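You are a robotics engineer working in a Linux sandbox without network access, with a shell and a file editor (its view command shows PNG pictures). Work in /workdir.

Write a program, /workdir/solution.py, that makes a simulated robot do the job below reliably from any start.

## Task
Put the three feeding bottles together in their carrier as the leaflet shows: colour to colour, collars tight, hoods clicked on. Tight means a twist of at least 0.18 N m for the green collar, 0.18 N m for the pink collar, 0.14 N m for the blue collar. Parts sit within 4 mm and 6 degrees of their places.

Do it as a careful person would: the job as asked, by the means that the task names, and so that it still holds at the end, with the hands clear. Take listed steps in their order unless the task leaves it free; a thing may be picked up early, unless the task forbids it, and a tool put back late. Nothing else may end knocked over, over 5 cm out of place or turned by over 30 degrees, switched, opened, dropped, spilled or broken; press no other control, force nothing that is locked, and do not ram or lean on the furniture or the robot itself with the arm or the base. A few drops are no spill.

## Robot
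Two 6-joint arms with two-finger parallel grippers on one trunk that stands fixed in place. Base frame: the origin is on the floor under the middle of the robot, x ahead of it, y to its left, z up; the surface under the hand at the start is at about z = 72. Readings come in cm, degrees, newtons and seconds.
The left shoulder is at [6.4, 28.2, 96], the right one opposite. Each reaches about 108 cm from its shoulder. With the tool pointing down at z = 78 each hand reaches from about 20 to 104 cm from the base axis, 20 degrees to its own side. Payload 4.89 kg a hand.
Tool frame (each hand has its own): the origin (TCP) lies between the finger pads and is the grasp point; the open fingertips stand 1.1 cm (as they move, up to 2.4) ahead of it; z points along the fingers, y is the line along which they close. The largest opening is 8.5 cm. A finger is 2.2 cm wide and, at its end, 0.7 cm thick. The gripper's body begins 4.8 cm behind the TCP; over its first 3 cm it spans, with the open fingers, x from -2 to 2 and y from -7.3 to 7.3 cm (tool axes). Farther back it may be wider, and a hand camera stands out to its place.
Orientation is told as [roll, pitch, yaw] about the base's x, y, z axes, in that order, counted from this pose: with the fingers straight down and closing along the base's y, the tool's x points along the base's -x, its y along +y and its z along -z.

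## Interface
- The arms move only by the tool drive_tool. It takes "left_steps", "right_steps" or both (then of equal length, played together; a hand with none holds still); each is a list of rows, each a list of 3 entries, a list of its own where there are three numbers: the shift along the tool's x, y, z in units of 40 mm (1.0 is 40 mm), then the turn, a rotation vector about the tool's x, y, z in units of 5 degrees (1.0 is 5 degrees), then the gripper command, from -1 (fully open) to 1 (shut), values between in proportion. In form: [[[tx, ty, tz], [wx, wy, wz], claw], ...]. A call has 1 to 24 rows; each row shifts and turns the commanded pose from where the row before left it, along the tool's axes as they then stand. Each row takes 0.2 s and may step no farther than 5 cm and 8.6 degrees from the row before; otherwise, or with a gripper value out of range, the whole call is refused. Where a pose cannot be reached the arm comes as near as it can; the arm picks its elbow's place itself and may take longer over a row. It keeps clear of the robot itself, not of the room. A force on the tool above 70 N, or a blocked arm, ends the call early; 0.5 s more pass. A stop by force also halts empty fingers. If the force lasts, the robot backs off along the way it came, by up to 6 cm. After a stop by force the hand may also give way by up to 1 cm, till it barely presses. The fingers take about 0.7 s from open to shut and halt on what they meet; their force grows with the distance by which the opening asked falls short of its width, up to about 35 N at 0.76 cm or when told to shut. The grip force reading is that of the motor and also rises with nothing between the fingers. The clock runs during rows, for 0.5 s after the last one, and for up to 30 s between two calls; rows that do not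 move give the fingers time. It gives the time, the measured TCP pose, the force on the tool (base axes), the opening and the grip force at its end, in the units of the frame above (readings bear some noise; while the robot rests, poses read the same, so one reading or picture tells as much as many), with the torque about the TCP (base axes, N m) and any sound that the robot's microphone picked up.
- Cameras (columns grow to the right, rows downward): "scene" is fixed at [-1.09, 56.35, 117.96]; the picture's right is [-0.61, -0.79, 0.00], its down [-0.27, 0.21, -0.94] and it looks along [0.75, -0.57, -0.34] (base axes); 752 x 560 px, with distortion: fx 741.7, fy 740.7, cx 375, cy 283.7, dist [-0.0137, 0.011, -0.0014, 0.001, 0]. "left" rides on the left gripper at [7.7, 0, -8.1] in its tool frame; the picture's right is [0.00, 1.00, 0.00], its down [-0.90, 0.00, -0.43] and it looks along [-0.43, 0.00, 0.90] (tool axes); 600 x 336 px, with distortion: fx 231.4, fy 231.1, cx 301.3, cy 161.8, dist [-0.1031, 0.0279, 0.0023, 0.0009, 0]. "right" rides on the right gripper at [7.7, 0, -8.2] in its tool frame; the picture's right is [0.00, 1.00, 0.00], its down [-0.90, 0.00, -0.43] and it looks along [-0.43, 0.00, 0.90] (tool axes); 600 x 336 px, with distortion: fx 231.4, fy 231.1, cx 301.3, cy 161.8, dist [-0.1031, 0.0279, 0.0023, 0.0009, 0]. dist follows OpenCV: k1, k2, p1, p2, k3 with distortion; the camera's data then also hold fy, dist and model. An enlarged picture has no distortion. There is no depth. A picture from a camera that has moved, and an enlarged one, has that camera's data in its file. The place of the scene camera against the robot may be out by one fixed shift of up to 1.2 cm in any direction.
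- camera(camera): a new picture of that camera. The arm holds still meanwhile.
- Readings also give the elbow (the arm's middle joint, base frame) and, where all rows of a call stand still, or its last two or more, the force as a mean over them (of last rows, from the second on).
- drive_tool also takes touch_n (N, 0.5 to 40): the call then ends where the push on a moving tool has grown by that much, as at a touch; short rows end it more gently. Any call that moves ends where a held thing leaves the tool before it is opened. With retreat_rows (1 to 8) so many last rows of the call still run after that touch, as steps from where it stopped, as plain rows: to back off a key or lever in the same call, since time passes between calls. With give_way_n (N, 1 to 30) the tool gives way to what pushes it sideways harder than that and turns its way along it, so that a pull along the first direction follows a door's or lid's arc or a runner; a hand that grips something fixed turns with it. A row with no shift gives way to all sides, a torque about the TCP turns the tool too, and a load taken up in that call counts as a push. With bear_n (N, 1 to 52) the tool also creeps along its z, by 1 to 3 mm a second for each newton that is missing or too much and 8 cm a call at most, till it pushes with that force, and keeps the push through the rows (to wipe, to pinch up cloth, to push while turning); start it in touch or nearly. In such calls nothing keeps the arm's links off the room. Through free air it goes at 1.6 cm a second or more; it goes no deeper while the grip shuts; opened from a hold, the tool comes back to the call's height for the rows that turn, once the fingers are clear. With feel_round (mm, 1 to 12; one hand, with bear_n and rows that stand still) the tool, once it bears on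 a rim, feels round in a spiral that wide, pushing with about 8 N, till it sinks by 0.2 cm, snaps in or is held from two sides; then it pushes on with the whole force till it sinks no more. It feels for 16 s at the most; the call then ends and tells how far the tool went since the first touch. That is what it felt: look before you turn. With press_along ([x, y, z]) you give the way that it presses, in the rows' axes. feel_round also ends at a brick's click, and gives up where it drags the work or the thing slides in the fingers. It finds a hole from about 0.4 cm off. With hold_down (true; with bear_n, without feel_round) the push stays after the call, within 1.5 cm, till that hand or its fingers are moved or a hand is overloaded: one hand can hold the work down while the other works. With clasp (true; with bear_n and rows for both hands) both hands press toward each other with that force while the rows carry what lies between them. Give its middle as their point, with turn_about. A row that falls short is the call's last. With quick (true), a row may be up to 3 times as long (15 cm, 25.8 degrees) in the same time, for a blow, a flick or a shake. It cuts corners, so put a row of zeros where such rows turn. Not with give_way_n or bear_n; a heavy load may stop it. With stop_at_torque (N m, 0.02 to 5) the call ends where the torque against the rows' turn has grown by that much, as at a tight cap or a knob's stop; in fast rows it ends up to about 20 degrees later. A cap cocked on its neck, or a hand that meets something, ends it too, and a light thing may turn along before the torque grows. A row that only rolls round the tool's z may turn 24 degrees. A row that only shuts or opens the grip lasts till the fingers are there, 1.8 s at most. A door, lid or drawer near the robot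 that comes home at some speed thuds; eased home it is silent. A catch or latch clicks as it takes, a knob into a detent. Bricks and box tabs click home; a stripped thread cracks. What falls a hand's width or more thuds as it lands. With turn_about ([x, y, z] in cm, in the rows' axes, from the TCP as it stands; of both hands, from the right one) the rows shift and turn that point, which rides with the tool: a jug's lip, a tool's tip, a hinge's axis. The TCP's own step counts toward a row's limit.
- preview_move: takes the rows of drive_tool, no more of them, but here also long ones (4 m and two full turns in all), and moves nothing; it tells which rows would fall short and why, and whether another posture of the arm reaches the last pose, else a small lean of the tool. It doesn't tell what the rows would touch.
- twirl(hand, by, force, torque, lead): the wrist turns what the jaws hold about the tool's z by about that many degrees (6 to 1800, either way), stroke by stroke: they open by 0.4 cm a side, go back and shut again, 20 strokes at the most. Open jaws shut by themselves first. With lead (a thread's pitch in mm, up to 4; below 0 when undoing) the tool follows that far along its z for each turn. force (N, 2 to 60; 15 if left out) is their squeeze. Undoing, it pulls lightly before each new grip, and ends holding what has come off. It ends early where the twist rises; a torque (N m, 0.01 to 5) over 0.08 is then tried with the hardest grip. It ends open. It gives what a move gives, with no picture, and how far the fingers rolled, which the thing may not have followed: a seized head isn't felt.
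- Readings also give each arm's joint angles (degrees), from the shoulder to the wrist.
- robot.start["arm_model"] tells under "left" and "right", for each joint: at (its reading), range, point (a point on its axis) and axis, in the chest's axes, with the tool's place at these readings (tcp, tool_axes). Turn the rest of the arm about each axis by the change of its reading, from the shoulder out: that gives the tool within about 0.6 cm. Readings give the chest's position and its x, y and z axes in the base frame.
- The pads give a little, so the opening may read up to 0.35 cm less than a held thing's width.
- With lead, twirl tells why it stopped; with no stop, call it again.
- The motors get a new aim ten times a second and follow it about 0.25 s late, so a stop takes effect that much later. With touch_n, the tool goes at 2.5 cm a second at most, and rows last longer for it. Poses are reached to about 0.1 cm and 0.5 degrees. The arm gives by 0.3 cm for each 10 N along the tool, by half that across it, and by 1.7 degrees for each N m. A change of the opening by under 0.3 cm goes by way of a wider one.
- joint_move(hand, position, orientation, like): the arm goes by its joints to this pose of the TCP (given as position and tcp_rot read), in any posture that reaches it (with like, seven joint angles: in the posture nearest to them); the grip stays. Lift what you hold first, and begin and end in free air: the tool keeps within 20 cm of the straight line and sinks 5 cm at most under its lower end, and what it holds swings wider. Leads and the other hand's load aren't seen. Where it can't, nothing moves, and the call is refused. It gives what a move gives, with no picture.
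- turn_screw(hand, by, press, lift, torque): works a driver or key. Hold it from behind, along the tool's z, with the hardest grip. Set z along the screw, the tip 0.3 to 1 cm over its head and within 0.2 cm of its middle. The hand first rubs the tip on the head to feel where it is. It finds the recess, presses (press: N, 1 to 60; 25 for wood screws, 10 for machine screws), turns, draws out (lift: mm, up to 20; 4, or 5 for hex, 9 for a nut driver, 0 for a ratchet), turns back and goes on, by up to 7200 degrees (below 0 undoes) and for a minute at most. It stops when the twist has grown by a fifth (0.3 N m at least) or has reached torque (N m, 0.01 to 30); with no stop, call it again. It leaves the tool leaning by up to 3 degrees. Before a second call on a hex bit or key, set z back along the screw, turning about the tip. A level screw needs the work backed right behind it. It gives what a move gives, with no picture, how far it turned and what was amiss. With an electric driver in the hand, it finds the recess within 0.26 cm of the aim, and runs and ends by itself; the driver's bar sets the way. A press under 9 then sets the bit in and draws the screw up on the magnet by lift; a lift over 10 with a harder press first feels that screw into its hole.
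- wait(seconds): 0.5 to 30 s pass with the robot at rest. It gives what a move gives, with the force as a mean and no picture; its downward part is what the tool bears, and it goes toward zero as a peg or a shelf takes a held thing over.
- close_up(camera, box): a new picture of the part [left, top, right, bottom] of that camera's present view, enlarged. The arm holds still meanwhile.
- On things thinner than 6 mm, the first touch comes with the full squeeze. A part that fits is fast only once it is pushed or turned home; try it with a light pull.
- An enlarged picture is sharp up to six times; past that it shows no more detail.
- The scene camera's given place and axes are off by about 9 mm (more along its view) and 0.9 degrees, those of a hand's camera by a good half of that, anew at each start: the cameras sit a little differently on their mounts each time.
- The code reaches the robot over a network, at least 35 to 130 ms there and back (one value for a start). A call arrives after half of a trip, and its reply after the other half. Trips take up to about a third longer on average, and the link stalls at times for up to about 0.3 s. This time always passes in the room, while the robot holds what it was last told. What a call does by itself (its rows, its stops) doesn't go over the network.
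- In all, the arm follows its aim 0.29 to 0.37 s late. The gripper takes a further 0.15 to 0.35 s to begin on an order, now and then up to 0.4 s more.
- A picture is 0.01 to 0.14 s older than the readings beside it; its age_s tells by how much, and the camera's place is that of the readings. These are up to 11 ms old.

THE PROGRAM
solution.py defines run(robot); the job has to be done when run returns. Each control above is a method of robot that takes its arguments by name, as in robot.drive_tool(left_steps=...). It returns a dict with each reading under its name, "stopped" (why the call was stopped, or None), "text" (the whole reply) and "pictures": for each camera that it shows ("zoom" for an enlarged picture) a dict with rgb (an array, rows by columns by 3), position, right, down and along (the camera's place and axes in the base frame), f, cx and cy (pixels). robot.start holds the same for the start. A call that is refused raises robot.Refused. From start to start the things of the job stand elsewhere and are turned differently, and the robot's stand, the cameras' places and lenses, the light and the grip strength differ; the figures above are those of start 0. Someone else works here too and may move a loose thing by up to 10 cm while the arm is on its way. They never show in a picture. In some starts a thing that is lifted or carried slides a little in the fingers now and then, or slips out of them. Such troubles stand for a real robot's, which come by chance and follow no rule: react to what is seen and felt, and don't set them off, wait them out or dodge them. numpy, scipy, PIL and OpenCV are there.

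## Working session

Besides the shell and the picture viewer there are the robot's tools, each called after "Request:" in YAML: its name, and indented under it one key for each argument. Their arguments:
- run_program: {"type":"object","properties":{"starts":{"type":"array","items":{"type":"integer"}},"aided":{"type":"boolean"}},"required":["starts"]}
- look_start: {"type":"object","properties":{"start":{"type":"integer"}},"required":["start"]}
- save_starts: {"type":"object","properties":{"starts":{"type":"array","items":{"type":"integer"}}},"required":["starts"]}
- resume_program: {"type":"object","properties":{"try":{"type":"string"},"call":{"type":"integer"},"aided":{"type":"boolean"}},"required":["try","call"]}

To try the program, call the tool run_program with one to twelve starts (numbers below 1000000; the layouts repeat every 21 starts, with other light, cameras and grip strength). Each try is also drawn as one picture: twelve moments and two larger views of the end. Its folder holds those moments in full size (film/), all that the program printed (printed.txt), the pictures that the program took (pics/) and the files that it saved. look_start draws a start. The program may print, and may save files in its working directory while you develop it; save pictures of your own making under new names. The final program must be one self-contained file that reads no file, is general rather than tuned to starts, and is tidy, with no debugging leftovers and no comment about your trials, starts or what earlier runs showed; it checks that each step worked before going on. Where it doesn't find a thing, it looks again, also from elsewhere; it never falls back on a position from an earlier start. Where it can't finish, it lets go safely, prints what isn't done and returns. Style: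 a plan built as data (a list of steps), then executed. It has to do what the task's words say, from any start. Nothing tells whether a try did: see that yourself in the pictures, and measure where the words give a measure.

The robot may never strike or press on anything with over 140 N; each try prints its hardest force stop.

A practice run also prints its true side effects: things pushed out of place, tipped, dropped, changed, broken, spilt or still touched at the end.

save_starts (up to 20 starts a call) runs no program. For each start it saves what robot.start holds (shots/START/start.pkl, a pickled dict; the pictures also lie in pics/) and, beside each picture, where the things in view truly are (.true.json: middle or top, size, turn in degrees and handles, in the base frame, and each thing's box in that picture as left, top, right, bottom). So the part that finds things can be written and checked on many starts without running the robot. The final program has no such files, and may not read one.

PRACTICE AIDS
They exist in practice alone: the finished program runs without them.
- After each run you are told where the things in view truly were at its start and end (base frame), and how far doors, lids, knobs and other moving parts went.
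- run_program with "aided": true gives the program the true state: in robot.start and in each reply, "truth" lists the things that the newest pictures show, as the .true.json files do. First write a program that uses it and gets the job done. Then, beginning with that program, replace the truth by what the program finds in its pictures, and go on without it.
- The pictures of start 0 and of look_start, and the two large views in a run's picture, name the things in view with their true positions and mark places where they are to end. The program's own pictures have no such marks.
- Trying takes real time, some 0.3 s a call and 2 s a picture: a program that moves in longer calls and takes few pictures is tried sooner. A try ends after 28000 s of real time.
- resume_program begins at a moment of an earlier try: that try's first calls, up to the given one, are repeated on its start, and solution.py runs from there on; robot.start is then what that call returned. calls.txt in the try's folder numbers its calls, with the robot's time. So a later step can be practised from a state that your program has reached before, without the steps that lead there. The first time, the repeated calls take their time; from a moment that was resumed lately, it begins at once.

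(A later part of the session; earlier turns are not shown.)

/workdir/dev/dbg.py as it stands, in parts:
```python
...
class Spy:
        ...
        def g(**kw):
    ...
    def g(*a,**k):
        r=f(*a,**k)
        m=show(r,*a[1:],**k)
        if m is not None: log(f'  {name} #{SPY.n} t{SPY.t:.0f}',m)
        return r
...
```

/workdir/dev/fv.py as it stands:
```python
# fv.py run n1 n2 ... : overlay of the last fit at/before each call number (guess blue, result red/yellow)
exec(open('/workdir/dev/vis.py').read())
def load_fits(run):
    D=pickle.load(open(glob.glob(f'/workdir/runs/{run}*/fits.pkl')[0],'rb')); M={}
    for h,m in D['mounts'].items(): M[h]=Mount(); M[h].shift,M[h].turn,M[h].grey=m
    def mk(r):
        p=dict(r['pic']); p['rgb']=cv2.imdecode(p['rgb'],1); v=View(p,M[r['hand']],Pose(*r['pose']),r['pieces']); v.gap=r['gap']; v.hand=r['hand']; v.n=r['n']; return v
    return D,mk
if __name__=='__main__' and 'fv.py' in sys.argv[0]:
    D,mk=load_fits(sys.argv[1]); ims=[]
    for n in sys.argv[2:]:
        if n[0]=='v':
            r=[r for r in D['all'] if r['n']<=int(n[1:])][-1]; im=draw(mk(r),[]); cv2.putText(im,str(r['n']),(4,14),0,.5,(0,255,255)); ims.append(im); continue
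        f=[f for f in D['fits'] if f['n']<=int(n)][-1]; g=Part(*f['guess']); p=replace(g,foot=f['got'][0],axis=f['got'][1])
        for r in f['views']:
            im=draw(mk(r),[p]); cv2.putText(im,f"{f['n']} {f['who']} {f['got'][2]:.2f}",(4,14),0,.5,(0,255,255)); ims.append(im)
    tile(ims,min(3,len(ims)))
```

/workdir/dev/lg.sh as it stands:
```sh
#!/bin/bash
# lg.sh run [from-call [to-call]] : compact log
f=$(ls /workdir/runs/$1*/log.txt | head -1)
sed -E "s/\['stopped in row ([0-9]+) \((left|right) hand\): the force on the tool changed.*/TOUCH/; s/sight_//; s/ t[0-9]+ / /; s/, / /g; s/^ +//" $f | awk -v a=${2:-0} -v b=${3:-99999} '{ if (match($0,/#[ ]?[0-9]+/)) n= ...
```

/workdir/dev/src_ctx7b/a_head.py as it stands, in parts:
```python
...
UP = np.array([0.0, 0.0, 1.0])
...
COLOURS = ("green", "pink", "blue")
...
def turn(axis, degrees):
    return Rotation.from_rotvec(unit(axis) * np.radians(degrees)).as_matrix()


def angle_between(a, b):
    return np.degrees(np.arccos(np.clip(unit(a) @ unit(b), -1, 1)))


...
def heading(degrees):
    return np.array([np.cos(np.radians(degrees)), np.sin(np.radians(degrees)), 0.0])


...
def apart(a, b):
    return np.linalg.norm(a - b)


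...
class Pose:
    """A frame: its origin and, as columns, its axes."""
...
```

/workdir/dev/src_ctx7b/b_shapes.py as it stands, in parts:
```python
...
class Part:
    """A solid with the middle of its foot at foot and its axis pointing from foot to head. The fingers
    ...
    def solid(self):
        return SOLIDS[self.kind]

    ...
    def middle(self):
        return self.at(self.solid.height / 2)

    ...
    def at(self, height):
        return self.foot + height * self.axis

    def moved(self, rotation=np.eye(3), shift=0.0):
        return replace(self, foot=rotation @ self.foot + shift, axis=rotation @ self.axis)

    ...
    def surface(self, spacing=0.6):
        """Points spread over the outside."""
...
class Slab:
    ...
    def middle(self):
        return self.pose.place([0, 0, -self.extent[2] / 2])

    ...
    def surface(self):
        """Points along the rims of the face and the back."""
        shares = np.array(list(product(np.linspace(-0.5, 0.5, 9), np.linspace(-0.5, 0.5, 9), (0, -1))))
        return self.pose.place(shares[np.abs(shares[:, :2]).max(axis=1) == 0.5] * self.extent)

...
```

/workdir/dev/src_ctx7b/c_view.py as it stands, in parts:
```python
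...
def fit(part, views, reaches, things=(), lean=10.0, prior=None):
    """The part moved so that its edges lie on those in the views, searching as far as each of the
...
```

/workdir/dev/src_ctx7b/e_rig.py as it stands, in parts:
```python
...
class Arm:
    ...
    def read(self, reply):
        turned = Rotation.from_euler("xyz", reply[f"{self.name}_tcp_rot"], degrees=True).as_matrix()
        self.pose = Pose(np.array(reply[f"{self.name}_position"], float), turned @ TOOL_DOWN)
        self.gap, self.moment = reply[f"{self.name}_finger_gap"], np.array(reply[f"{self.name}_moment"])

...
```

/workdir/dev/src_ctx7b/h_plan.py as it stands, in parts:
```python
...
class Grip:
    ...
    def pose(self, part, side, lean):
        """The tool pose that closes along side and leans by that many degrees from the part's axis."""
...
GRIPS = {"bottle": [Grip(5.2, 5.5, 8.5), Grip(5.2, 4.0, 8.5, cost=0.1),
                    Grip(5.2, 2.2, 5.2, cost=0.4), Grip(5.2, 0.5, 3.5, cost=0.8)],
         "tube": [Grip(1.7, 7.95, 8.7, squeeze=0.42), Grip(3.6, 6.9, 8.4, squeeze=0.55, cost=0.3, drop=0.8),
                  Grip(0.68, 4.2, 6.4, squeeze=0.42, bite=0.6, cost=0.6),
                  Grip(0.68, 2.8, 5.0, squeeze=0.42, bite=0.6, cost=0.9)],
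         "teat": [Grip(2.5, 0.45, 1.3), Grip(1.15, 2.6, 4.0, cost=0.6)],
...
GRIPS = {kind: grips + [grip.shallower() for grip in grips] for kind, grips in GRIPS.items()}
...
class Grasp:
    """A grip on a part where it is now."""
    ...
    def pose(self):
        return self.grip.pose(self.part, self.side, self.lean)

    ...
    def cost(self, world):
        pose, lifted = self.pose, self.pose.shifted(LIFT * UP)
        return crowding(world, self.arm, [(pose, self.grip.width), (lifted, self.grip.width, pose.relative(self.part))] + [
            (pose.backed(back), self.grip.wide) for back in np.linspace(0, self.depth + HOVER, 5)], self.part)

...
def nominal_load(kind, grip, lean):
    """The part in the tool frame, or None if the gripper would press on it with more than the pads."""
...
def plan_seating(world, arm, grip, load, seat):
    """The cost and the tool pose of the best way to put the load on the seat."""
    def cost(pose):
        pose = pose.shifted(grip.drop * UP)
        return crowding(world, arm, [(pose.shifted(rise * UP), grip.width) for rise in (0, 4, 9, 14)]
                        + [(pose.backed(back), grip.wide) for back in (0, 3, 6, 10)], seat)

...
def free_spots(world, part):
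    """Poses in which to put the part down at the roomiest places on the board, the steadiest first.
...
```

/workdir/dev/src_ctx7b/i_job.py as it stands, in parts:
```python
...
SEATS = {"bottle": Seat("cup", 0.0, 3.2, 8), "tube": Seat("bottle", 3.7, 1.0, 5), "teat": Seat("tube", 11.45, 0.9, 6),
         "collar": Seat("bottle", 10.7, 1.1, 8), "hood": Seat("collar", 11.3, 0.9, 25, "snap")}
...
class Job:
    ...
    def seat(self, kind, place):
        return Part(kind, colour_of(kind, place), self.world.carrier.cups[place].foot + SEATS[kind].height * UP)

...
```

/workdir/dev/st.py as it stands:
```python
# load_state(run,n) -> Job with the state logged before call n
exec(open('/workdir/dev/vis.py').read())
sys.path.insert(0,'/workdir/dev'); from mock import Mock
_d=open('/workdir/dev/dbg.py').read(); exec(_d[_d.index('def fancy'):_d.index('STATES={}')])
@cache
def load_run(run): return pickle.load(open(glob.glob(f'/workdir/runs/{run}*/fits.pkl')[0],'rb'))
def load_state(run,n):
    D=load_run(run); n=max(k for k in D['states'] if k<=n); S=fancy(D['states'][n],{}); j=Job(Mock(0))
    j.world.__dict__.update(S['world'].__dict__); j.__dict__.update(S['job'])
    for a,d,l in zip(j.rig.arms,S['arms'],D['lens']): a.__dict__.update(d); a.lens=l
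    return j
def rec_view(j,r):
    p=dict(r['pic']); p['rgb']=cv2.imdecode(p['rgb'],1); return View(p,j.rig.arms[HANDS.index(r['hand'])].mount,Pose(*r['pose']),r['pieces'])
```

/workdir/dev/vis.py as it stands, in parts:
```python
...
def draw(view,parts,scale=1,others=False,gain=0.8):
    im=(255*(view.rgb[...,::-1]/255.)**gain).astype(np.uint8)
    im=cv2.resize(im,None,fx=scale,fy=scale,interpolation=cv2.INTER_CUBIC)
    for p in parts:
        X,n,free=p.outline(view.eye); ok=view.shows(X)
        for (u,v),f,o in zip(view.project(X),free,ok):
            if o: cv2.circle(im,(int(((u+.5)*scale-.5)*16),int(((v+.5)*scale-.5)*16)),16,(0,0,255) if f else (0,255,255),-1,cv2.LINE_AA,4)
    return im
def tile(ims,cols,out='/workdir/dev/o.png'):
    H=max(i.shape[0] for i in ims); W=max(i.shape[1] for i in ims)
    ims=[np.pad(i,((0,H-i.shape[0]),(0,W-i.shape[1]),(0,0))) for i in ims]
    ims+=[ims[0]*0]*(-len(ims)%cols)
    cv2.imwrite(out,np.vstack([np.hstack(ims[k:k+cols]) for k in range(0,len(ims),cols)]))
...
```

```bash
cd /workdir && dev/lg.sh 031_start3004 520 700 | head -70; cat dev/sim.py
```

```text
find_parts #540 ho0.67 co0.60 ho0.59 ho0.51
>put #540 collar blue
loose #543 blue collar sc 0.47 d [-0.1 -0.0 0.14] ERR [-0.48 0.1 0.74] tilt 44.8/164
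loose #545 blue collar sc 0.37 d [-0.02 -0.02 -0.0] ERR [-0.5 0.08 0.74] tilt 44.8/164
close_on #551 right w5.04 gap 4.97 lean 20
standing #559 blue bottle sc 0.51 d [0.09 -0.1 0.0] ERR [0.01 -0.12 -0.02] tilt 0.0/0
TROUBLE #561 the blue collar cannot be made out between the fingers
>put #561 collar blue
standing #570 blue bottle sc 0.52 d [0.12 -0.08 0.0] ERR [0.03 -0.11 -0.02] tilt 0.0/0
TROUBLE #572 the blue collar cannot be made out between the fingers
>put #572 collar blue
standing #581 blue bottle sc 0.50 d [0.1 -0.1 0.0] ERR [0.01 -0.12 -0.02] tilt 0.0/0
TROUBLE #583 the blue collar cannot be made out between the fingers
>put #583 collar blue
>set_aside #583
# 590 right {'touch_n': 3} [72.39 26.96 77.4] gap 4.97 F [0.2 0.1 1.7] M [0.02 0.03 0.0] TOUCH
TROUBLE #592 the blue collar does not go in as it was held
>survey #592
find_parts #623 ho0.66 co0.71 ho0.59 ho0.54
>put #623 collar blue
TROUBLE #623 there is no way to bring the blue collar to its place
>make_room #623
>put #623 collar blue
TROUBLE #623 there is no way to bring the blue collar to its place
cpu 85 calls 625 time 855.3
wall {'preview_move': 62 'drive_tool': 731 'camera': 34 'close_up': 79}
# logic mock: sim.py [event=...] starts
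import glob,pickle,sys,time,copy
for f in sorted(glob.glob('/workdir/src/*.py')): exec(compile(open(f).read(),f,'exec'))
sys.path.insert(0,'/workdir/dev'); from mock import Mock
class Sim(Mock):
    Refused=KeyboardInterrupt
    def __init__(s,n,opt):
        Mock.__init__(s,n%20); D=pickle.load(open(f'/workdir/dev/worlds/{n}.pkl','rb')); s.opt=opt; s.rng=np.random.default_rng(int(opt.get('seed',0))+n)
        w=s.w=World(); w.carrier=Carrier(Pose(D['c'],np.eye(3)),COLOURS); w.board=Slab('board','slate',Pose(D['c']+[-6,0,-.6],np.eye(3)),np.array([30,74,1.]))
        s.pegs=[Part('peg','grey',w.board.pose.place([-9,y,0])) for y in(17,24.5,32)]; s.leaf=Slab('leaflet','paper',Pose(*D['leaf']),np.array([29.7,42,17.]))
        w.fixed=[w.board,s.leaf]+s.pegs; w.loose=[Part(*a) for a in D['parts']]; s.held={}; s.twist=Counter(); s.gap={h:8.5 for h in HANDS}; s.hits=Counter(); s.r.update(stopped=None,text=''); s.picks=0; s.seated=set()
    def rest(s,p,tilt=None,radius=8):
        for k in range(200):
            t=s.rng.choice(RESTS[p.kind] if s.opt.get('any') or p.kind in('hood','collar') else RESTS[p.kind][p.kind=='tube':2]) if tilt is None else tilt; ax=turn(heading(s.rng.uniform(0,360)),t)@UP
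            q=Part(p.kind,p.colour,np.r_[p.middle[:2]+s.rng.uniform(-1,1,2)*radius*(1+k/50),0]-ax*p.solid.height/2,ax); X=q.surface(); q.foot=q.foot+UP*((s.w.ground(X)-X[:,2]).max()); X=q.surface()
            if X[:,0].min()>s.w.board.pose.at[0]-19 and all(o is p or o.kind in GROUND or o.distance(X).min()>.5 for o in s.w.things()): break
        p.foot,p.axis=q.foot,q.axis; print('   sim: put',p.name,'at',p.middle.round(1),'tilt',round(p.tilt))
    def drive_tool(s,**k):
        h='left' if 'left_steps' in k else 'right'; stop=None; text=''; s.calls+=1; assert 0<len(k[h+'_steps'])<=24
        for row in k[h+'_steps']:
            old=Pose(*s.P[h]); t=s.t; Mock.drive_tool(s,**{h+'_steps':[row]}); s.t=t+.2; s.calls-=1; P=Pose(*s.P[h]); ask=(1-row[2])*4.25
            if posture(h,P).spare<0: s.hits['joint']+=1
            if h in s.held:
                p,rel,wd=s.held[h]
                if ask>wd: del s.held[h]; s.drop(p)
                elif p in s.seated and ('stop_at_torque' in k or len(s.held)==2 and p.kind in('collar','bottle')):
                    if p.kind=='collar': s.twist[p]+=bearing(old.axes[:,0]@turn(UP,bearing(P.axes[:,0]))); s.r[h+'_moment']=[0,0,max(0,s.twist[p]-700)*.03]; stop=stop or('stop_at_torque' in k and s.twist[p]>704)
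                else:
                    q=P.carried(rel); p.foot,p.axis=q.foot,q.axis; s.seated.discard(p)
                    floor=min([c.foot[2]+SEATS[p.kind].height for c in s.w.carrier.cups.values() if apart(c.foot[:2],p.foot[:2])<1] or [p.foot[2]+(s.w.ground(p.surface())-p.surface()[:,2]).max()])
                    if 'touch_n' in k and p.foot[2]<floor:
                        d=UP*(floor-p.foot[2]); p.foot=p.foot+d; s.P[h]=(P.at+d,P.axes); s.r[h+'_position']=(P.at+d).tolist(); stop='touch'; text='heard: snap'*(p.kind=='hood')
                    elif P.at[2]>88 and s.rng.random()<float(s.opt.get('drop',0)) and p.kind in s.opt.get('kind',p.kind):
                        del s.held[h]; s.rest(p,int(s.opt['tilt']) if 'tilt' in s.opt else None); stop='left'
            elif ask<s.gap[h]-.2:
                for p in s.w.loose:
                    rel=P.relative(p); X=rel.surface(.15); X=X[(abs(X[:,0])<1.1)&(X[:,2]<fingertip(ask+(.45 if p.kind=='tube' else 1.3))-.03)&(X[:,2]>-1.6)&(abs(X[:,1])<s.gap[h]/2+.1)]
                    if len(X) and np.ptp(X[:,1])>ask+.25: s.held[h]=(p,rel,np.ptp(X[:,1])-.05); break
            s.gap[h]=s.r[h+'_finger_gap']=max(ask,s.held[h][2]) if h in s.held else ask
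            if h not in s.held: s.r[h+'_moment']=[0,0,0]
            H=hull(h,Pose(*s.P[h]),s.gap[h])
            for o,d in s.w.distances(H).items():
                if d<-.1 and not any(o is v[0] for v in s.held.values()): s.hits[o.kind]+=1
            o=HANDS[h=='left']
            if distance_between(H,hull(o,Pose(*s.P[o]),s.gap[o]))<0: s.hits['arms']+=1
            if stop: break
        s.t+=.6; return dict(s.r,stopped=stop or None,text=text,time=s.t)
    def drop(s,p):
        if any(v[0] is p for v in s.held.values()): return
        for c in s.w.carrier.cups.values():
            if apart(c.foot[:2],p.foot[:2])<1: p.foot=c.foot+UP*(SEATS[p.kind].height-.6*(s.twist[p]>700)); p.axis=UP; s.seated.add(p); return
        if min(abs(p.tilt-t) for t in RESTS[p.kind])>5: s.rest(p,0 if p.tilt<{'hood':44,'teat':56,'collar':68}.get(p.kind,20) else RESTS[p.kind][1],.5)
        else: print('   sim: set down',p.name,p.middle.round(1),round(p.tilt))
    def camera(s,camera):
        if s.calls>40 and s.rng.random()<float(s.opt.get('move',0)):
            L=[p for p in s.w.loose if p not in s.seated and not any(v[0] is p for v in s.held.values())]
            if L: p=min(L,key=lambda p:apart(p.middle,s.P[camera][0])); s.rest(p,0 if p.tilt<45 else RESTS[p.kind][1],7)
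        return Mock.camera(s,camera)
def fit(part,views,reaches,*a,**k):
    if part.kind in('cup','peg'): return replace(part,score=.5)
    t=min((p for p in S.w.loose if p.name==part.name),key=lambda p:apart(p.middle,part.middle))
    return replace(t,foot=t.foot.copy(),score=.5) if apart(t.middle,part.middle)<reaches[0]+.3 else replace(part,score=0.05)
def filled(part,views,others=()): return .8*(fit(part,views,[1.5]).score>.3)
def detect(wanted,views,world,*a):
    free=[p for p in S.w.loose if p not in S.seated and not any(v[0] is p for v in S.held.values())]; n=Counter(wanted); out=[]
    for p in free:
        if n[p.kind,p.colour]: n[p.kind,p.colour]-=1; out.append(replace(p,foot=p.foot.copy(),score=.5))
    return out
find_carrier=lambda *a:S.w.carrier; fit_carrier=lambda *a,**k:(S.w.carrier,.5); find_board=lambda *a:S.w.board; find_pegs=lambda *a:S.pegs; find_leaflet=lambda *a:S.leaf
_J=Job.__init__
def init(s,r):
    global J; J=s; _J(s,r)
Job.__init__=init
def why(w,arm,stands,work):
    sp=min(posture(arm.name,s[0]).spare for s in stands)
    if sp<4: return -9,f'joint{sp:.0f}'
    X=np.concatenate([hull(arm.name,*s) for s in stands]); a=X[X[:,1]*SIDE[arm.name]<0]
    if len(a) and distance_between(a,parked_beside(arm.name))<ROOMY: return -8,'parked'
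    d={t:v for t,v in w.distances(X).items() if t is not work}
    return round(min(d.values()),2),' '.join(f'{t.kind}{v:.1f}' for t,v in d.items() if v<.1)
def explain():
    w=J.world; kind=next(s.part[0] for s in PLAN if not J.has(s))
    for part in [p for p in w.loose if p.kind==kind]:
        print('  why',part.name,(part.middle-w.carrier.pose.at).round(1),part.axis.round(2),'c',w.carrier.pose.at.round())
        level=unit(np.cross(part.axis,UP) if part.tilt>5 else heading(90))
        for grip in GRIPS[kind]:
            R=[]
            for arm,lean,spin in product(J.rig.arms,range(-150,151,10),range(0,360,15)):
                side=turn(part.axis,spin)@level
                if nominal_load(kind,grip,lean) and angle_between(turn(side,lean)@part.axis,UP)<65:
                    g=Grasp(arm,part,grip,side,lean); P=g.pose
                    R.append((*why(w,arm,[(P,grip.width),(P.shifted(LIFT*UP),grip.width,P.relative(part))]+[(P.backed(b),grip.wide) for b in np.linspace(0,g.depth+HOVER,5)],part),arm.name[0],lean,spin))
            print('    ',grip.width,grip.low,sum(r[0]>.08 for r in R),[(float(r[0]),*r[1:]) for r in sorted(R,reverse=True)[:3]])
opt=dict(a.split('=') for a in sys.argv[1:] if '=' in a)
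TRIES=int(opt.get('tries',TRIES))
for n in [int(a) for a in sys.argv[1:] if '=' not in a]:
    S=Sim(n,opt); t=time.time(); run(S); print('==',n,'seated',len(S.seated),'calls',S.calls,'t',round(S.t),'hits',dict(S.hits),'cpu',round(time.time()-t),flush=True)
    if not all(map(J.has,PLAN)): explain()
```

```bash
cd /workdir && python dev/fv.py 031_start3004 543 545 561 >/dev/null; python - <<'E'
exec(open('/workdir/dev/st.py').read())
D=load_run('031_start3004')
for n in (540,623):
    j=load_state('031_start3004',n); w=j.world
    print(n,'carrier',w.carrier.pose.at.round(1),'board',w.board.pose.at.round(1),'leaf',w.fixed[-1].pose.at.round(1))
    for p in w.loose: print('  ',p.name,p.middle.round(1),round(p.tilt),p.axis.round(2))
print([t for f in D['fits'] if f['n']==543 for t in f['truth'] if 'collar' in t['name']][:3])
E
```

```text
540 carrier [69.5 -3.  73.6] board [63.5 -3.  73. ] leaf [90.7 -5.8 85.2]
   pink hood [ 72.3 -42.8  74.9] 13 [ 0.01 -0.22  0.98]
   blue collar [63.  -5.2 75.2] 31 [-0.5   0.16  0.85]
   blue hood [ 57.  -36.   75.5] 0 [0. 0. 1.]
   green hood [ 75.5 -30.7  75.6] 0 [-0.  0.  1.]
623 carrier [69.5 -2.9 73.6] board [63.5 -3.  73. ] leaf [90.7 -5.8 85.2]
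   pink hood [ 72.3 -42.7  74.9] 12 [ 0.02 -0.21  0.98]
   blue collar [73.5 27.2 74.2] 180 [-0. -0. -1.]
   blue hood [ 57.  -36.   75.5] 0 [0. 0. 1.]
   green hood [ 75.5 -30.7  75.5] 0 [-0. -0.  1.]
[{'name': 'green collar', 'centre': [69.4, 5.2, 85.3], 'size': [5.1, 5.1, 2.0], 'yaw': 77.0, 'tilt': 0, 'foot_top_z': [84.3, 86.3]}, {'name': 'pink collar', 'centre': [69.5, -3.0, 85.3], 'size': [5.1, 5.1, 2.0], 'yaw': 152.0, 'tilt': 0, 'foot_top_z': [84.3, 86.3]}, {'name': 'blue collar', 'centre': [63.4, -5.3, 74.6], 'size': [5.1, 5.1, 2.0], 'yaw': -177.0, 'tilt': 164, 'foot_top_z': [72.8, 76.3]}]
```

View /workdir/dev/o.png

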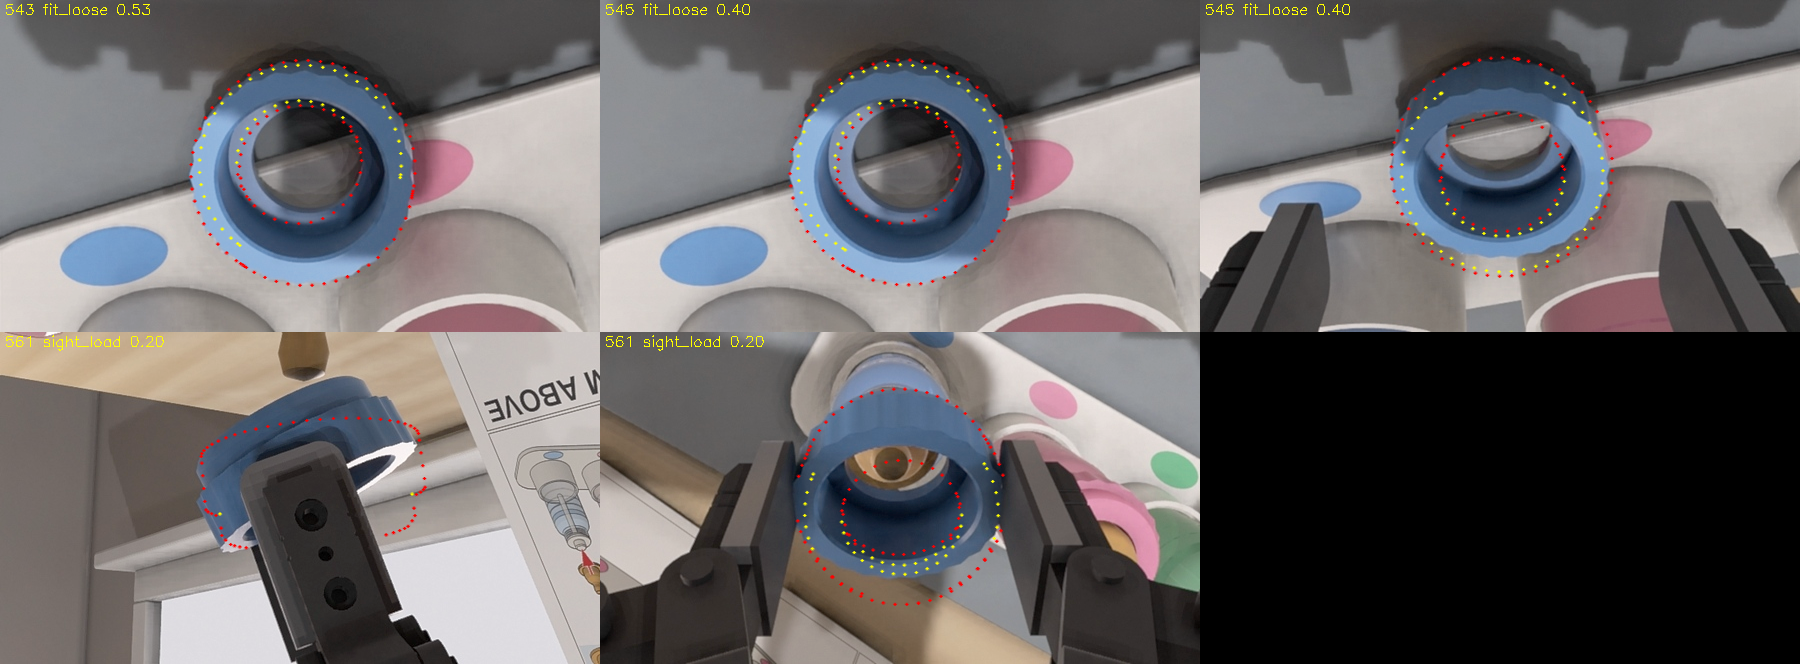

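```bash
cd /workdir && cat > dev/c15.py <<'E'
# multi-start about the closing axis on recorded sight_load views
exec(open('/workdir/dev/st.py').read())
import time
rows=[]
for run in sys.argv[1:]:
    try: D=load_run(run)
    except Exception as e: print(run,'no fits'); continue
    last={}
    for f in D['fits']:
        if f['who'] in('sight_load','<listcomp>') and len(f['views'])==2 and (f['who']=='sight_load' or np.any(f['guess'][5])): last.setdefault(f['n'],[]).append(f)
    for n,F in last.items():
        j=load_state(run,n); f=max(F,key=lambda f:f['got'][2]); g=Part(*f['guess']); V=[rec_view(j,r) for r in f['views']]
        r=min(f['views'],key=lambda r:apart(r['pose'][0],g.middle)); P=Pose(*r['pose']); side=P.axes[:,1]
        things=[t for t in j.world.things() if t not in j.world.loose]
        def centred(part): return [(side,part.at(h),side@P.at,0.01) for h in (0,part.solid.height)]
        t=time.time(); R=[]
        for deg in range(30,360,30):
            for about in (g.middle,):
                q=g.moved(shift=-about).moved(turn(side,deg),about); R.append(fit(q,V,(2.0,1.0,.5,.3,.15),things,15,centred))
        far=[q for q in R if angle_between(q.axis,f['got'][1])>20]; b=max(far,key=lambda q:q.score)
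        T=[t_ for t_ in f['truth'] or [] if t_['name'].split()[-1]==g.kind and apart(np.array(t_['centre']),g.middle)<3]
        tt=T[0]['tilt'] if T else None
        rows.append((g.kind,f['got'][2],b.score))
        if b.score>.75*f['got'][2] or f['got'][2]<.4: print(run,n,g.name,f"own {f['got'][2]:.2f} tilt {angle_between(f['got'][1],UP):.0f} other {b.score:.2f} tilt {b.tilt:.0f} true {tt} {time.time()-t:.1f}s",flush=True)
    load_run.cache_clear()
for k in SEATS:
    a=np.array([r[1:] for r in rows if r[0]==k]); print(k,len(a),'own',np.percentile(a[:,0],[0,5,50]).round(2),'other',np.percentile(a[:,1],[50,95,100]).round(2))
E
(python dev/c15.py 031_start3004 031_start3008 031_start3010 031_start3014 031_start3016 > /tmp/a.txt 2>&1 &) ; python dev/c15.py 025_start24 025_start27 025_start29 025_start31 025_start33; sleep 20; cat /tmp/a.txt
```

```text
025_start27 115 green bottle own 0.57 tilt 0 other 0.45 tilt 180 true 0 0.5s
025_start27 224 blue bottle own 0.59 tilt 1 other 0.46 tilt 180 true 0 0.6s
bottle 15 own [0.53 0.53 0.61] other [0.41 0.47 0.48]
tube 15 own [0.43 0.49 0.55] other [0.3  0.38 0.39]
teat 17 own [0.59 0.6  0.65] other [0.28 0.33 0.34]
collar 15 own [0.66 0.67 0.71] other [0.36 0.4  0.4 ]
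hood 15 own [0.44 0.51 0.68] other [0.4  0.46 0.49]
031_start3004 561 blue collar own 0.23 tilt 4 other 0.60 tilt 152 true 152 0.5s
031_start3004 572 blue collar own 0.22 tilt 2 other 0.58 tilt 153 true 152 0.4s
031_start3004 583 blue collar own 0.22 tilt 7 other 0.55 tilt 152 true 152 0.5s
031_start3008 118 green bottle own 0.54 tilt 0 other 0.41 tilt 179 true 0 0.5s
031_start3008 193 blue bottle own 0.62 tilt 0 other 0.50 tilt 180 true 0 0.5s
031_start3008 363 white tube own 0.55 tilt 1 other 0.44 tilt 180 true 1 0.7s
031_start3008 1025 green hood own 0.27 tilt 17 other 0.38 tilt 170 true 170 0.5s
031_start3008 1028 green hood own 0.29 tilt 6 other 0.33 tilt 174 true 172 0.4s
031_start3008 1031 green hood own 0.26 tilt 5 other 0.38 tilt 177 true 175 0.4s
031_start3008 1046 green hood own 0.29 tilt 9 other 0.36 tilt 173 true 172 0.4s
031_start3008 1049 green hood own 0.33 tilt 11 other 0.34 tilt 164 true 164 0.4s
031_start3008 1052 green hood own 0.30 tilt 0 other 0.36 tilt 174 true 174 0.4s
031_start3008 1067 green hood own 0.30 tilt 1 other 0.39 tilt 175 true 174 0.4s
031_start3010 262 blue bottle own 0.68 tilt 0 other 0.56 tilt 180 true 0 0.5s
031_start3014 115 green bottle own 0.64 tilt 0 other 0.52 tilt 179 true 1 0.5s
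031_start3014 145 pink bottle own 0.63 tilt 0 other 0.49 tilt 179 true 0 0.5s
031_start3014 180 blue bottle own 0.57 tilt 0 other 0.47 tilt 179 true 1 0.6s
bottle 16 own [0.5  0.53 0.59] other [0.41 0.53 0.56]
tube 17 own [0.43 0.43 0.55] other [0.34 0.43 0.44]
teat 15 own [0.53 0.54 0.66] other [0.27 0.32 0.32]
collar 16 own [0.22 0.22 0.72] other [0.38 0.59 0.6 ]
hood 17 own [0.26 0.27 0.6 ] other [0.36 0.46 0.5 ]
```

```bash
cd /workdir && cat > dev/h4.py <<'E'
exec(open('/workdir/dev/st.py').read())
import time
j=load_state('031_start3004',623); w=j.world
part=[p for p in w.loose if p.kind=='collar'][0]
spots=list(free_spots(w,part))
for s in spots: print(s.middle.round(1),s.axis.round(2))
for grip in GRIPS['collar']:
  for lean in (-150,-140,-130,-120,120,130,140,150):
    load=nominal_load('collar',grip,lean)
    if not load: print(grip.bite,lean,'no load'); continue
    for arm in j.rig.arms:
        n=sum(Grasp(arm,part,grip,heading(d),lean).cost(w)<np.inf for d in range(0,360,15))
        print(grip.bite,lean,arm.name,'grasps',n,'seats',[round(plan_seating(w,arm,grip,load,s)[0],1) for s in spots])
E
python dev/h4.py
```

```text
[ 54.4 -22.9  74. ] [0. 0. 1.]
[54.5  3.1 74. ] [0. 0. 1.]
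[ 54.4 -22.9  75.6] [ 0.82 -0.    0.57]
[54.5  3.1 75.6] [ 0.82 -0.    0.57]
[ 54.4 -22.9  75.6] [-0.82  0.    0.57]
[54.5  3.1 75.6] [-0.82  0.    0.57]
1.1 -150 left grasps 23 seats [inf, inf, inf, inf, inf, inf]
1.1 -150 right grasps 2 seats [inf, inf, inf, inf, inf, inf]
1.1 -140 left grasps 19 seats [inf, inf, inf, inf, inf, inf]
1.1 -140 right grasps 2 seats [inf, inf, inf, inf, inf, inf]
1.1 -130 left grasps 15 seats [inf, inf, inf, inf, inf, inf]
1.1 -130 right grasps 3 seats [inf, inf, inf, inf, inf, inf]
1.1 -120 left grasps 8 seats [inf, inf, inf, inf, inf, inf]
1.1 -120 right grasps 0 seats [inf, inf, inf, inf, inf, inf]
1.1 120 left grasps 0 seats [inf, inf, inf, inf, inf, np.float64(0.7)]
1.1 120 right grasps 0 seats [inf, inf, inf, inf, np.float64(0.1), np.float64(0.2)]
1.1 130 left grasps 14 seats [inf, inf, inf, inf, inf, inf]
1.1 130 right grasps 2 seats [inf, inf, inf, inf, inf, inf]
1.1 140 left grasps 18 seats [inf, inf, inf, inf, inf, inf]
1.1 140 right grasps 2 seats [inf, inf, inf, inf, inf, inf]
1.1 150 left grasps 23 seats [inf, inf, inf, inf, inf, inf]
1.1 150 right grasps 2 seats [inf, inf, inf, inf, inf, inf]
0.55 -150 left grasps 23 seats [inf, inf, inf, inf, inf, inf]
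0.55 -150 right grasps 2 seats [inf, inf, inf, inf, inf, inf]
0.55 -140 left grasps 19 seats [inf, inf, inf, inf, inf, inf]
0.55 -140 right grasps 2 seats [inf, inf, inf, inf, inf, inf]
0.55 -130 left grasps 15 seats [inf, inf, inf, inf, inf, inf]
0.55 -130 right grasps 3 seats [inf, inf, inf, inf, inf, inf]
0.55 -120 left grasps 8 seats [inf, inf, inf, inf, inf, inf]
0.55 -120 right grasps 0 seats [inf, inf, inf, inf, inf, inf]
0.55 120 left grasps 0 seats [inf, inf, inf, inf, inf, np.float64(0.7)]
0.55 120 right grasps 0 seats [inf, inf, inf, inf, np.float64(0.1), np.float64(0.2)]
0.55 130 left grasps 14 seats [inf, inf, inf, inf, inf, inf]
0.55 130 right grasps 2 seats [inf, inf, inf, inf, inf, inf]
0.55 140 left grasps 18 seats [inf, inf, inf, inf, inf, inf]
0.55 140 right grasps 2 seats [inf, inf, inf, inf, inf, inf]
0.55 150 left grasps 23 seats [inf, inf, inf, inf, inf, inf]
0.55 150 right grasps 2 seats [inf, inf, inf, inf, inf, inf]
```

```bash
cd /workdir && cat > dev/h4.py <<'E'
exec(open('/workdir/dev/st.py').read())
j=load_state('031_start3004',623); w=j.world
part=[p for p in w.loose if p.kind=='collar'][0]
grip=GRIPS['collar'][0]
for tilt in (55,60,90):
  for lean in (-140,-130,-120,120,130,140):
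    load=nominal_load('collar',grip,lean); out=[]
    for rise in (0,1,2,3,4,5):
        c=[]
        for sg in (1,-1):
          for place in ([54.4,-22.9,73],[54.5,3.1,73]):
            spot=Part('collar','blue',np.zeros(3),turn(heading(90),sg*tilt)@UP); spot=spot.moved(shift=np.array(place)-[*spot.middle[:2],spot.surface(.2)[:,2].min()-rise])
            c+=[plan_seating(w,arm,grip,load,spot)[0] for arm in j.rig.arms]
        out.append(sum(np.isfinite(c)))
    print(tilt,lean,[int(o) for o in out])
E
python dev/h4.py
```

```text
55 -140 [0, 0, 0, 0, 0, 0]
55 -130 [0, 0, 0, 0, 0, 0]
55 -120 [0, 0, 0, 2, 4, 4]
55 120 [3, 3, 3, 4, 4, 4]
55 130 [0, 1, 2, 3, 3, 3]
55 140 [0, 0, 0, 0, 0, 1]
60 -140 [0, 0, 0, 0, 0, 0]
60 -130 [0, 0, 0, 0, 0, 4]
60 -120 [0, 6, 8, 8, 8, 8]
60 120 [8, 8, 8, 8, 8, 8]
60 130 [2, 2, 3, 3, 3, 4]
60 140 [0, 0, 0, 1, 2, 2]
90 -140 [4, 4, 4, 4, 4, 4]
90 -130 [4, 4, 4, 4, 4, 4]
90 -120 [4, 4, 4, 4, 4, 4]
90 120 [4, 4, 4, 4, 4, 4]
90 130 [4, 4, 4, 4, 4, 4]
90 140 [4, 4, 4, 4, 4, 4]
```

```bash
cd /workdir && grep -n "DROP\|TROUBLE\|>make_room" runs/031_start3016/log.txt | cut -c1-150 | head -30; grep -n "DROP\|TROUBLE\|>make_room" runs/031_start3010/log.txt | cut -c1-150| head -30; python - <<'E'
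exec(open('/workdir/dev/st.py').read())
for run in ('031_start3016','031_start3010','031_start3008','031_start3006'):
    D=load_run(run); seen=set()
    for n in sorted(D['states']):
        j=load_state(run,n); w=j.world
        for p in w.loose:
            for place in COLOURS:
                s=j.seat(p.kind,place)
                if apart(s.middle,p.middle)<2.5 and (p.name,p.middle.round(1).tobytes()) not in seen: seen.add((p.name,p.middle.round(1).tobytes())); print(run,n,p.name,place,(p.middle-s.middle).round(2),round(p.tilt,1),round(p.score,2))
E
```

```text
25:DROP #172 blue bottle [54.53, -16.17, 84.41] 0 shift
26:TROUBLE #175 the blue bottle has left the fingers
30:TROUBLE #202 there is no way to bring the blue bottle to its place
31:>make_room #202
71:TROUBLE #360 the white tube has left the fingers
96:DROP #470 amber teat [32.14, -15.41, 90.55] 24 travel
98:TROUBLE #474 the amber teat has left the fingers
132:DROP #625 pink collar [54.51, -8.0, 92.06] 0 shift
133:TROUBLE #628 the pink collar has left the fingers
137:TROUBLE #656 there is no way to bring the pink collar to its place
138:>make_room #656
143:TROUBLE #670 the pink collar has left the fingers
156:TROUBLE #729 there is no way to bring the pink collar to its place
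157:>make_room #729
170:TROUBLE #796 the pink bottle in the carrier is not where it was
175:TROUBLE #833 the pink bottle in the carrier is not where it was
180:TROUBLE #870 the pink bottle in the carrier is not where it was
187:TROUBLE #902 the left hand was stopped on its way
189:TROUBLE #904 the pink collar has left the fingers
194:TROUBLE #930 there is no way to bring the pink collar to its place
18:DROP #159 pink bottle [64.5, -8.04, 82.99] 0 shift
19:TROUBLE #162 the pink bottle has left the fingers
22:TROUBLE #166 the left hand was stopped on its way
26:TROUBLE #192 there is no way to bring the pink bottle to its place
27:>make_room #192
59:DROP #336 white tube [64.57, 0.15, 90.14] 0 shift
60:TROUBLE #339 the white tube has left the fingers
64:TROUBLE #367 there is no way to bring the white tube to its place
65:>make_room #367
113:DROP #572 amber teat [41.33, 1.66, 75.68] 0 shift
114:TROUBLE #575 the amber teat has left the fingers
031_start3016 202 blue bottle blue [-0.02  0.09 -0.1 ] 0.0 0.5
031_start3016 656 pink collar pink [ 0.   -0.05  0.13] 0.4 0.66
031_start3010 192 pink bottle pink [ 0.   -0.01 -0.08] 0.0 0.54
031_start3010 367 white tube green [0.05 0.04 0.03] 0.8 0.61
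031_start3008 295 white tube pink [ 0.03 -0.05  0.01] 0.9 0.57
```

```bash
cd /workdir && dev/lg.sh 031_start3016 335 400; grep -h "held thing left" runs/02[3-9]*/log.txt runs/03*/log.txt | cut -c1-220
```

```text
# 338 left {'touch_n': 5} [53.33 -7.39 87.41] gap 1.61 F [-0.1 0.0 1.1] M [-0.02 -0.04 -0.05] TOUCH
lower #338 True short -0.04 off [0.0 -0.02] F [-0.1 0.0 1.1] gap 1.61
inspect #342 white tube sc 0.50 d [0.05 0.02 -0.03] ERR [0.11 -0.04 0.03] tilt 0.6/0
>put #345 tube blue
loose #351 white tube sc 0.39 d [-0.03 0.01 -0.1] ERR [-0.03 0.06 0.03] tilt 86.0/87
loose #353 white tube sc 0.43 d [0.01 -0.01 0.0] ERR [-0.03 0.05 0.03] tilt 86.2/87
close_on #359 left w1.7 gap 1.66 lean -60
# 360 left {} [67.48 27.59 79.42] gap 1.24 F [-0.4 0.4 -0.3] M [0.0 -0.01 0.02] ['stopped in row 6 (left hand): the held thing left the tool; the commanded pose is now the measured one']
TROUBLE #360 the white tube has left the fingers
>survey #362
find_parts #388 ho0.76 co0.76 ho0.76 co0.74 ho0.72 co0.70 te0.65 te0.61 tu0.60 te0.59
>put #388 tube blue
loose #393 white tube sc 0.41 d [-0.03 0.06 -0.15] ERR [-0.02 0.08 0.02] tilt 86.3/87
loose #395 white tube sc 0.45 d [0.01 -0.0 0.01] ERR [-0.01 0.08 0.03] tilt 86.4/87
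close_on #399 left w3.6 gap 3.49 lean -60
    # 426 right {} [52.71, -14.85, 92.23] gap 1.14 F [0.0, 0.7, 0.0] M [0.03, 0.01, -0.02] ['heard: thud', 'stopped in row 15 (right hand): the held thing left the tool; the commanded pose is now the measured one']
    # 169 left {} [66.15, 32.28, 97.14] gap 3.89 F [-0.2, 0.9, -1.5] M [-0.18, -0.01, -0.02] ['heard: thud', 'stopped in row 13 (left hand): the held thing left the tool; the commanded pose is now the measured one']
    # 166 left {} [63.9, -8.12, 87.06] gap 3.96 F [0.0, 1.3, 0.4] M [0.0, 0.02, 0.0] ['stopped in row 3 (left hand): the held thing left the tool; the commanded pose is now the measured one']
    # 930 right {} [57.72, -11.18, 94.79] gap 3.72 F [-1.0, -0.5, 0.9] M [0.01, -0.05, 0.02] ['heard: thud', 'stopped in row 11 (right hand): the held thing left the tool; the commanded pose is now the measured one']
    # 360 left {} [67.48, 27.59, 79.42] gap 1.24 F [-0.4, 0.4, -0.3] M [0.0, -0.01, 0.02] ['stopped in row 6 (left hand): the held thing left the tool; the commanded pose is now the measured one']
    # 670 left {} [54.56, -7.97, 90.73] gap 3.72 F [0.3, 0.6, 0.1] M [0.02, -0.05, -0.01] ['stopped in row 6 (left hand): the held thing left the tool; the commanded pose is now the measured one']
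    # 902 left {} [55.88, 22.01, 83.2] gap 4.78 F [0.2, -0.1, -0.5] M [0.0, -0.04, 0.02] ['stopped in row 14 (left hand): the held thing left the tool; the commanded pose is now the measured one']
```

```bash
cd /workdir && grep -n "DROP\|TROUBLE\|find_missing" runs/031_start3006/log.txt | cut -c1-150 | sed -n 1,60p; python - <<'E'
exec(open('/workdir/dev/st.py').read())
run='031_start3006'; D=load_run(run)
for n in sorted(D['states']):
    if n>450:
        w=load_state(run,n).world; print(n,[(p.middle.round(1).tolist(),round(p.tilt),round(p.score,2)) for p in w.loose if p.kind=='teat'])
E
```

```text
62:DROP #314 amber teat [30.85, -20.42, 89.43] 0 travel
64:TROUBLE #318 the amber teat has left the fingers
66:  find_missing #346 t432 [-26 -66] 0.28 missing [('teat', 'amber')]
68:  find_missing #357 t451 [14  0] 0.28 missing [('teat', 'amber')]
69:  find_missing #368 t461 [14  0] 0.28 missing []
81:TROUBLE #407 the amber teat needs another grasp
94:TROUBLE #444 the amber teat has been moved
96:  find_missing #472 t622 [-26 -66] 0.28 missing [('teat', 'amber')]
98:  find_missing #484 t641 [14  0] 0.28 missing [('teat', 'amber')]
99:  find_missing #496 t653 [14  0] 0.28 missing [('teat', 'amber')]
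100:  find_missing #496 t653 [-26 -66] 0.23 missing [('teat', 'amber')]
101:  find_missing #524 t681 [-26 -66] 0.28 missing [('teat', 'amber')]
103:  find_missing #536 t701 [14  0] 0.28 missing [('teat', 'amber')]
104:  find_missing #548 t714 [14  0] 0.28 missing [('teat', 'amber')]
105:  find_missing #548 t714 [-26 -66] 0.23 missing [('teat', 'amber')]
106:  find_missing #576 t742 [-26 -66] 0.28 missing [('teat', 'amber')]
108:  find_missing #587 t760 [14  0] 0.28 missing [('teat', 'amber')]
109:  find_missing #598 t770 [14  0] 0.28 missing [('teat', 'amber')]
110:  find_missing #598 t770 [-26 -66] 0.18 missing [('teat', 'amber')]
111:  find_missing #626 t797 [-26 -66] 0.28 missing [('teat', 'amber')]
113:  find_missing #637 t814 [14  0] 0.28 missing [('teat', 'amber')]
114:  find_missing #648 t825 [14  0] 0.28 missing [('teat', 'amber')]
115:  find_missing #648 t825 [-26 -66] 0.18 missing [('teat', 'amber')]
117:TROUBLE #648 the amber teat is not to be found
119:  find_missing #676 t853 [-26 -66] 0.28 missing [('teat', 'amber')]
121:  find_missing #689 t873 [14  0] 0.28 missing [('teat', 'amber')]
122:  find_missing #700 t883 [14  0] 0.28 missing [('teat', 'amber')]
123:  find_missing #700 t883 [-26 -66] 0.23 missing [('teat', 'amber')]
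124:  find_missing #728 t912 [-26 -66] 0.28 missing [('teat', 'amber')]
126:  find_missing #739 t929 [14  0] 0.28 missing [('teat', 'amber')]
127:  find_missing #750 t942 [14  0] 0.28 missing [('teat', 'amber')]
128:  find_missing #750 t942 [-26 -66] 0.23 missing [('teat', 'amber')]
129:  find_missing #778 t970 [-26 -66] 0.28 missing [('teat', 'amber')]
131:  find_missing #789 t987 [14  0] 0.28 missing [('teat', 'amber')]
132:  find_missing #800 t997 [14  0] 0.28 missing [('teat', 'amber')]
133:  find_missing #800 t997 [-26 -66] 0.18 missing [('teat', 'amber')]
134:  find_missing #829 t1025 [-26 -66] 0.28 missing [('teat', 'amber')]
136:  find_missing #841 t1044 [14  0] 0.28 missing [('teat', 'amber')]
137:  find_missing #852 t1054 [14  0] 0.28 missing [('teat', 'amber')]
138:  find_missing #852 t1054 [-26 -66] 0.18 missing [('teat', 'amber')]
140:TROUBLE #852 the amber teat is not to be found
142:  find_missing #880 t1083 [-26 -66] 0.28 missing [('teat', 'amber')]
144:  find_missing #892 t1100 [14  0] 0.28 missing [('teat', 'amber')]
145:  find_missing #903 t1111 [14  0] 0.28 missing [('teat', 'amber')]
146:  find_missing #903 t1111 [-26 -66] 0.23 missing [('teat', 'amber')]
147:  find_missing #932 t1141 [-26 -66] 0.28 missing [('teat', 'amber')]
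149:  find_missing #944 t1159 [14  0] 0.28 missing [('teat', 'amber')]
150:  find_missing #956 t1173 [14  0] 0.28 missing [('teat', 'amber')]
151:  find_missing #956 t1173 [-26 -66] 0.23 missing [('teat', 'amber')]
152:  find_missing #986 t1203 [-26 -66] 0.28 missing [('teat', 'amber')]
154:  find_missing #997 t1220 [14  0] 0.28 missing [('teat', 'amber')]
155:  find_missing #1008 t1230 [14  0] 0.28 missing [('teat', 'amber')]
156:  find_missing #1008 t1230 [-26 -66] 0.18 missing [('teat', 'amber')]
157:  find_missing #1036 t1257 [-26 -66] 0.28 missing [('teat', 'amber')]
159:  find_missing #1047 t1274 [14  0] 0.28 missing [('teat', 'amber')]
160:  find_missing #1058 t1284 [14  0] 0.28 missing [('teat', 'amber')]
161:  find_missing #1058 t1284 [-26 -66] 0.18 missing [('teat', 'amber')]
163:TROUBLE #1058 the amber teat is not to be found
165:  find_missing #1086 t1312 [-26 -66] 0.28 missing [('teat', 'amber')]
167:  find_missing #1097 t1330 [14  0] 0.28 missing [('teat', 'amber')]
648 []
852 []
1058 []
1259 []
1460 []
1660 []
1861 []
```

```bash
cd /workdir && dev/lg.sh 031_start3006 300 450; python - <<'E'
exec(open('/workdir/dev/st.py').read())
run='031_start3006'; D=load_run(run)
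for n in sorted(D['states']):
    if 280<n<480:
        w=load_state(run,n).world; print(n,w.board.pose.at.round(1),[(p.middle.round(1).tolist(),round(p.tilt),round(p.score,2)) for p in w.loose if p.kind=='teat'])
j=load_state(run,368); p=[p for p in j.world.loose if p.kind=='teat']; p=max(p,key=lambda p:p.middle[0])
tile([draw(rec_view(j,r),[p]) for r in D['all'] if 357<r['n']<=368],3)
E
```

```text
loose #305 amber teat sc 0.54 d [-0.09 -0.05 0.28] ERR [-0.06 -0.0 0.13] tilt 0.0/0
loose #307 amber teat sc 0.54 d [0.01 -0.02 0.05] ERR [-0.05 -0.02 0.18] tilt 0.0/0
close_on #313 right w2.5 gap 2.58 lean 10
DROP #314 amber teat [30.85 -20.42 89.43] 0 travel
# 317 right {} [39.08 -15.98 94.21] gap 3.51 F [0.1 -0.1 0.7] M [0.0 -0.02 0.02] ['heard: thud thud']
TROUBLE #318 the amber teat has left the fingers
>survey #318
find_missing #346 [-26 -66] 0.28 missing [('teat' 'amber')]
find_parts #346 co0.74 co0.71 co0.69 ho0.64 ho0.61 ho0.50 te0.65 te0.61
find_missing #357 [14  0] 0.28 missing [('teat' 'amber')]
find_missing #368 [14  0] 0.28 missing []
>put #368 teat green
loose #373 amber teat sc 0.35 d [-0.15 -0.07 0.23] ERR [-0.07 -0.01 0.12] tilt 19.9/19
loose #375 amber teat sc 0.40 d [-0.02 -0.01 -0.01] ERR [-0.08 -0.01 0.11] tilt 19.5/19
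close_on #379 left w2.5 gap 2.55 lean 20
standing #387 white tube sc 0.50 d [-0.0 -0.01 -0.0] ERR [-0.01 -0.06 0.05] tilt 0.0/0
load #389 gap 2.55 sc 0.62 change 0.18 ERR [-0.01 0.02 -0.08] tilt 1.0/1
# 393 left {'touch_n': 6} [54.7 -4.89 88.32] gap 2.55 F [0.1 0.1 1.0] M [0.01 0.01 -0.02] TOUCH
lower #393 True short -0.02 off [-0.03 -0.0] F [0.1 0.1 1.0] gap 2.55
inspect #397 amber teat sc 0.62 d [-0.0 -0.03 -0.02] ERR [-0.02 0.01 -0.07] tilt 0.6/0
>put #400 teat pink
loose #407 amber teat sc 0.11 d [-0.48 0.44 0.06] ERR [-2.82 -1.39 0.55] tilt 75.4/31
TROUBLE #407 the amber teat needs another grasp
>put #407 teat pink
loose #411 amber teat sc 0.64 d [0.07 -0.02 0.06] ERR [-0.09 0.05 -0.05] tilt 30.6/31
loose #413 amber teat sc 0.60 d [0.0 -0.01 0.02] ERR [-0.08 0.04 -0.02] tilt 30.3/31
close_on #417 right w1.15 gap 1.24 lean -20
standing #425 white tube sc 0.44 d [-0.04 -0.03 -0.0] ERR [0.02 -0.02 0.05] tilt 0.0/0
load #427 gap 1.24 sc 0.67 change 0.08 ERR [0.05 0.02 -0.01] tilt 1.0/1
# 433 right {'touch_n': 6} [53.81 -13.17 91.1] gap 1.24 F [0.0 -0.8 0.0] M [-0.01 0.02 0.01] TOUCH
# 434 right {'bear_n': 8.399999999999999 'feel_round': 3} [53.77 -12.97 90.35] gap 1.24 F [0.7 -1.8 8.0] M [-0.01 0.02 0.02] ['the right tool went since the first touch: [0.05 0.23 -0.04]']
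feel moved [-0.04 0.2 -0.75]
lower #434 True short -0.08 off [-0.09 0.25] F [0.7 -1.8 8.0] gap 1.24
inspect #438 amber teat sc 0.69 d [-0.09 0.08 -0.01] ERR [0.03 -0.04 -0.06] tilt 0.2/0
>put #440 teat blue
TROUBLE #444 the amber teat has been moved
>survey #444
299 [ 48.5 -12.9  73. ] [([64.6, -18.9, 74.6], 31, np.float32(0.6)), ([30.9, -20.3, 73.8], 0, np.float32(0.53)), ([31.7, 5.6, 74.4], 19, np.float32(0.51))]
318 [ 48.5 -12.9  73. ] [([64.6, -18.9, 74.6], 31, np.float32(0.6)), ([31.7, 5.6, 74.4], 19, np.float32(0.51))]
368 [ 48.5 -12.9  73. ] [([31.7, 5.7, 74.4], 19, np.float32(0.65)), ([64.5, -18.9, 74.6], 32, np.float32(0.61)), ([62.4, -20.8, 75.2], 74, np.float32(0.32))]
400 [ 48.5 -12.9  73. ] [([64.5, -18.9, 74.6], 32, np.float32(0.61)), ([62.4, -20.8, 75.2], 74, np.float32(0.32))]
407 [ 48.5 -12.9  73. ] [([64.5, -18.9, 74.6], 32, np.float32(0.61)), ([61.9, -20.4, 75.2], 75, np.float32(0.11))]
440 [ 48.5 -12.9  73. ] [([61.9, -20.4, 75.2], 75, np.float32(0.11))]
444 [ 48.5 -12.9  73. ] [([61.9, -20.4, 75.2], 75, np.float32(0.11))]
```

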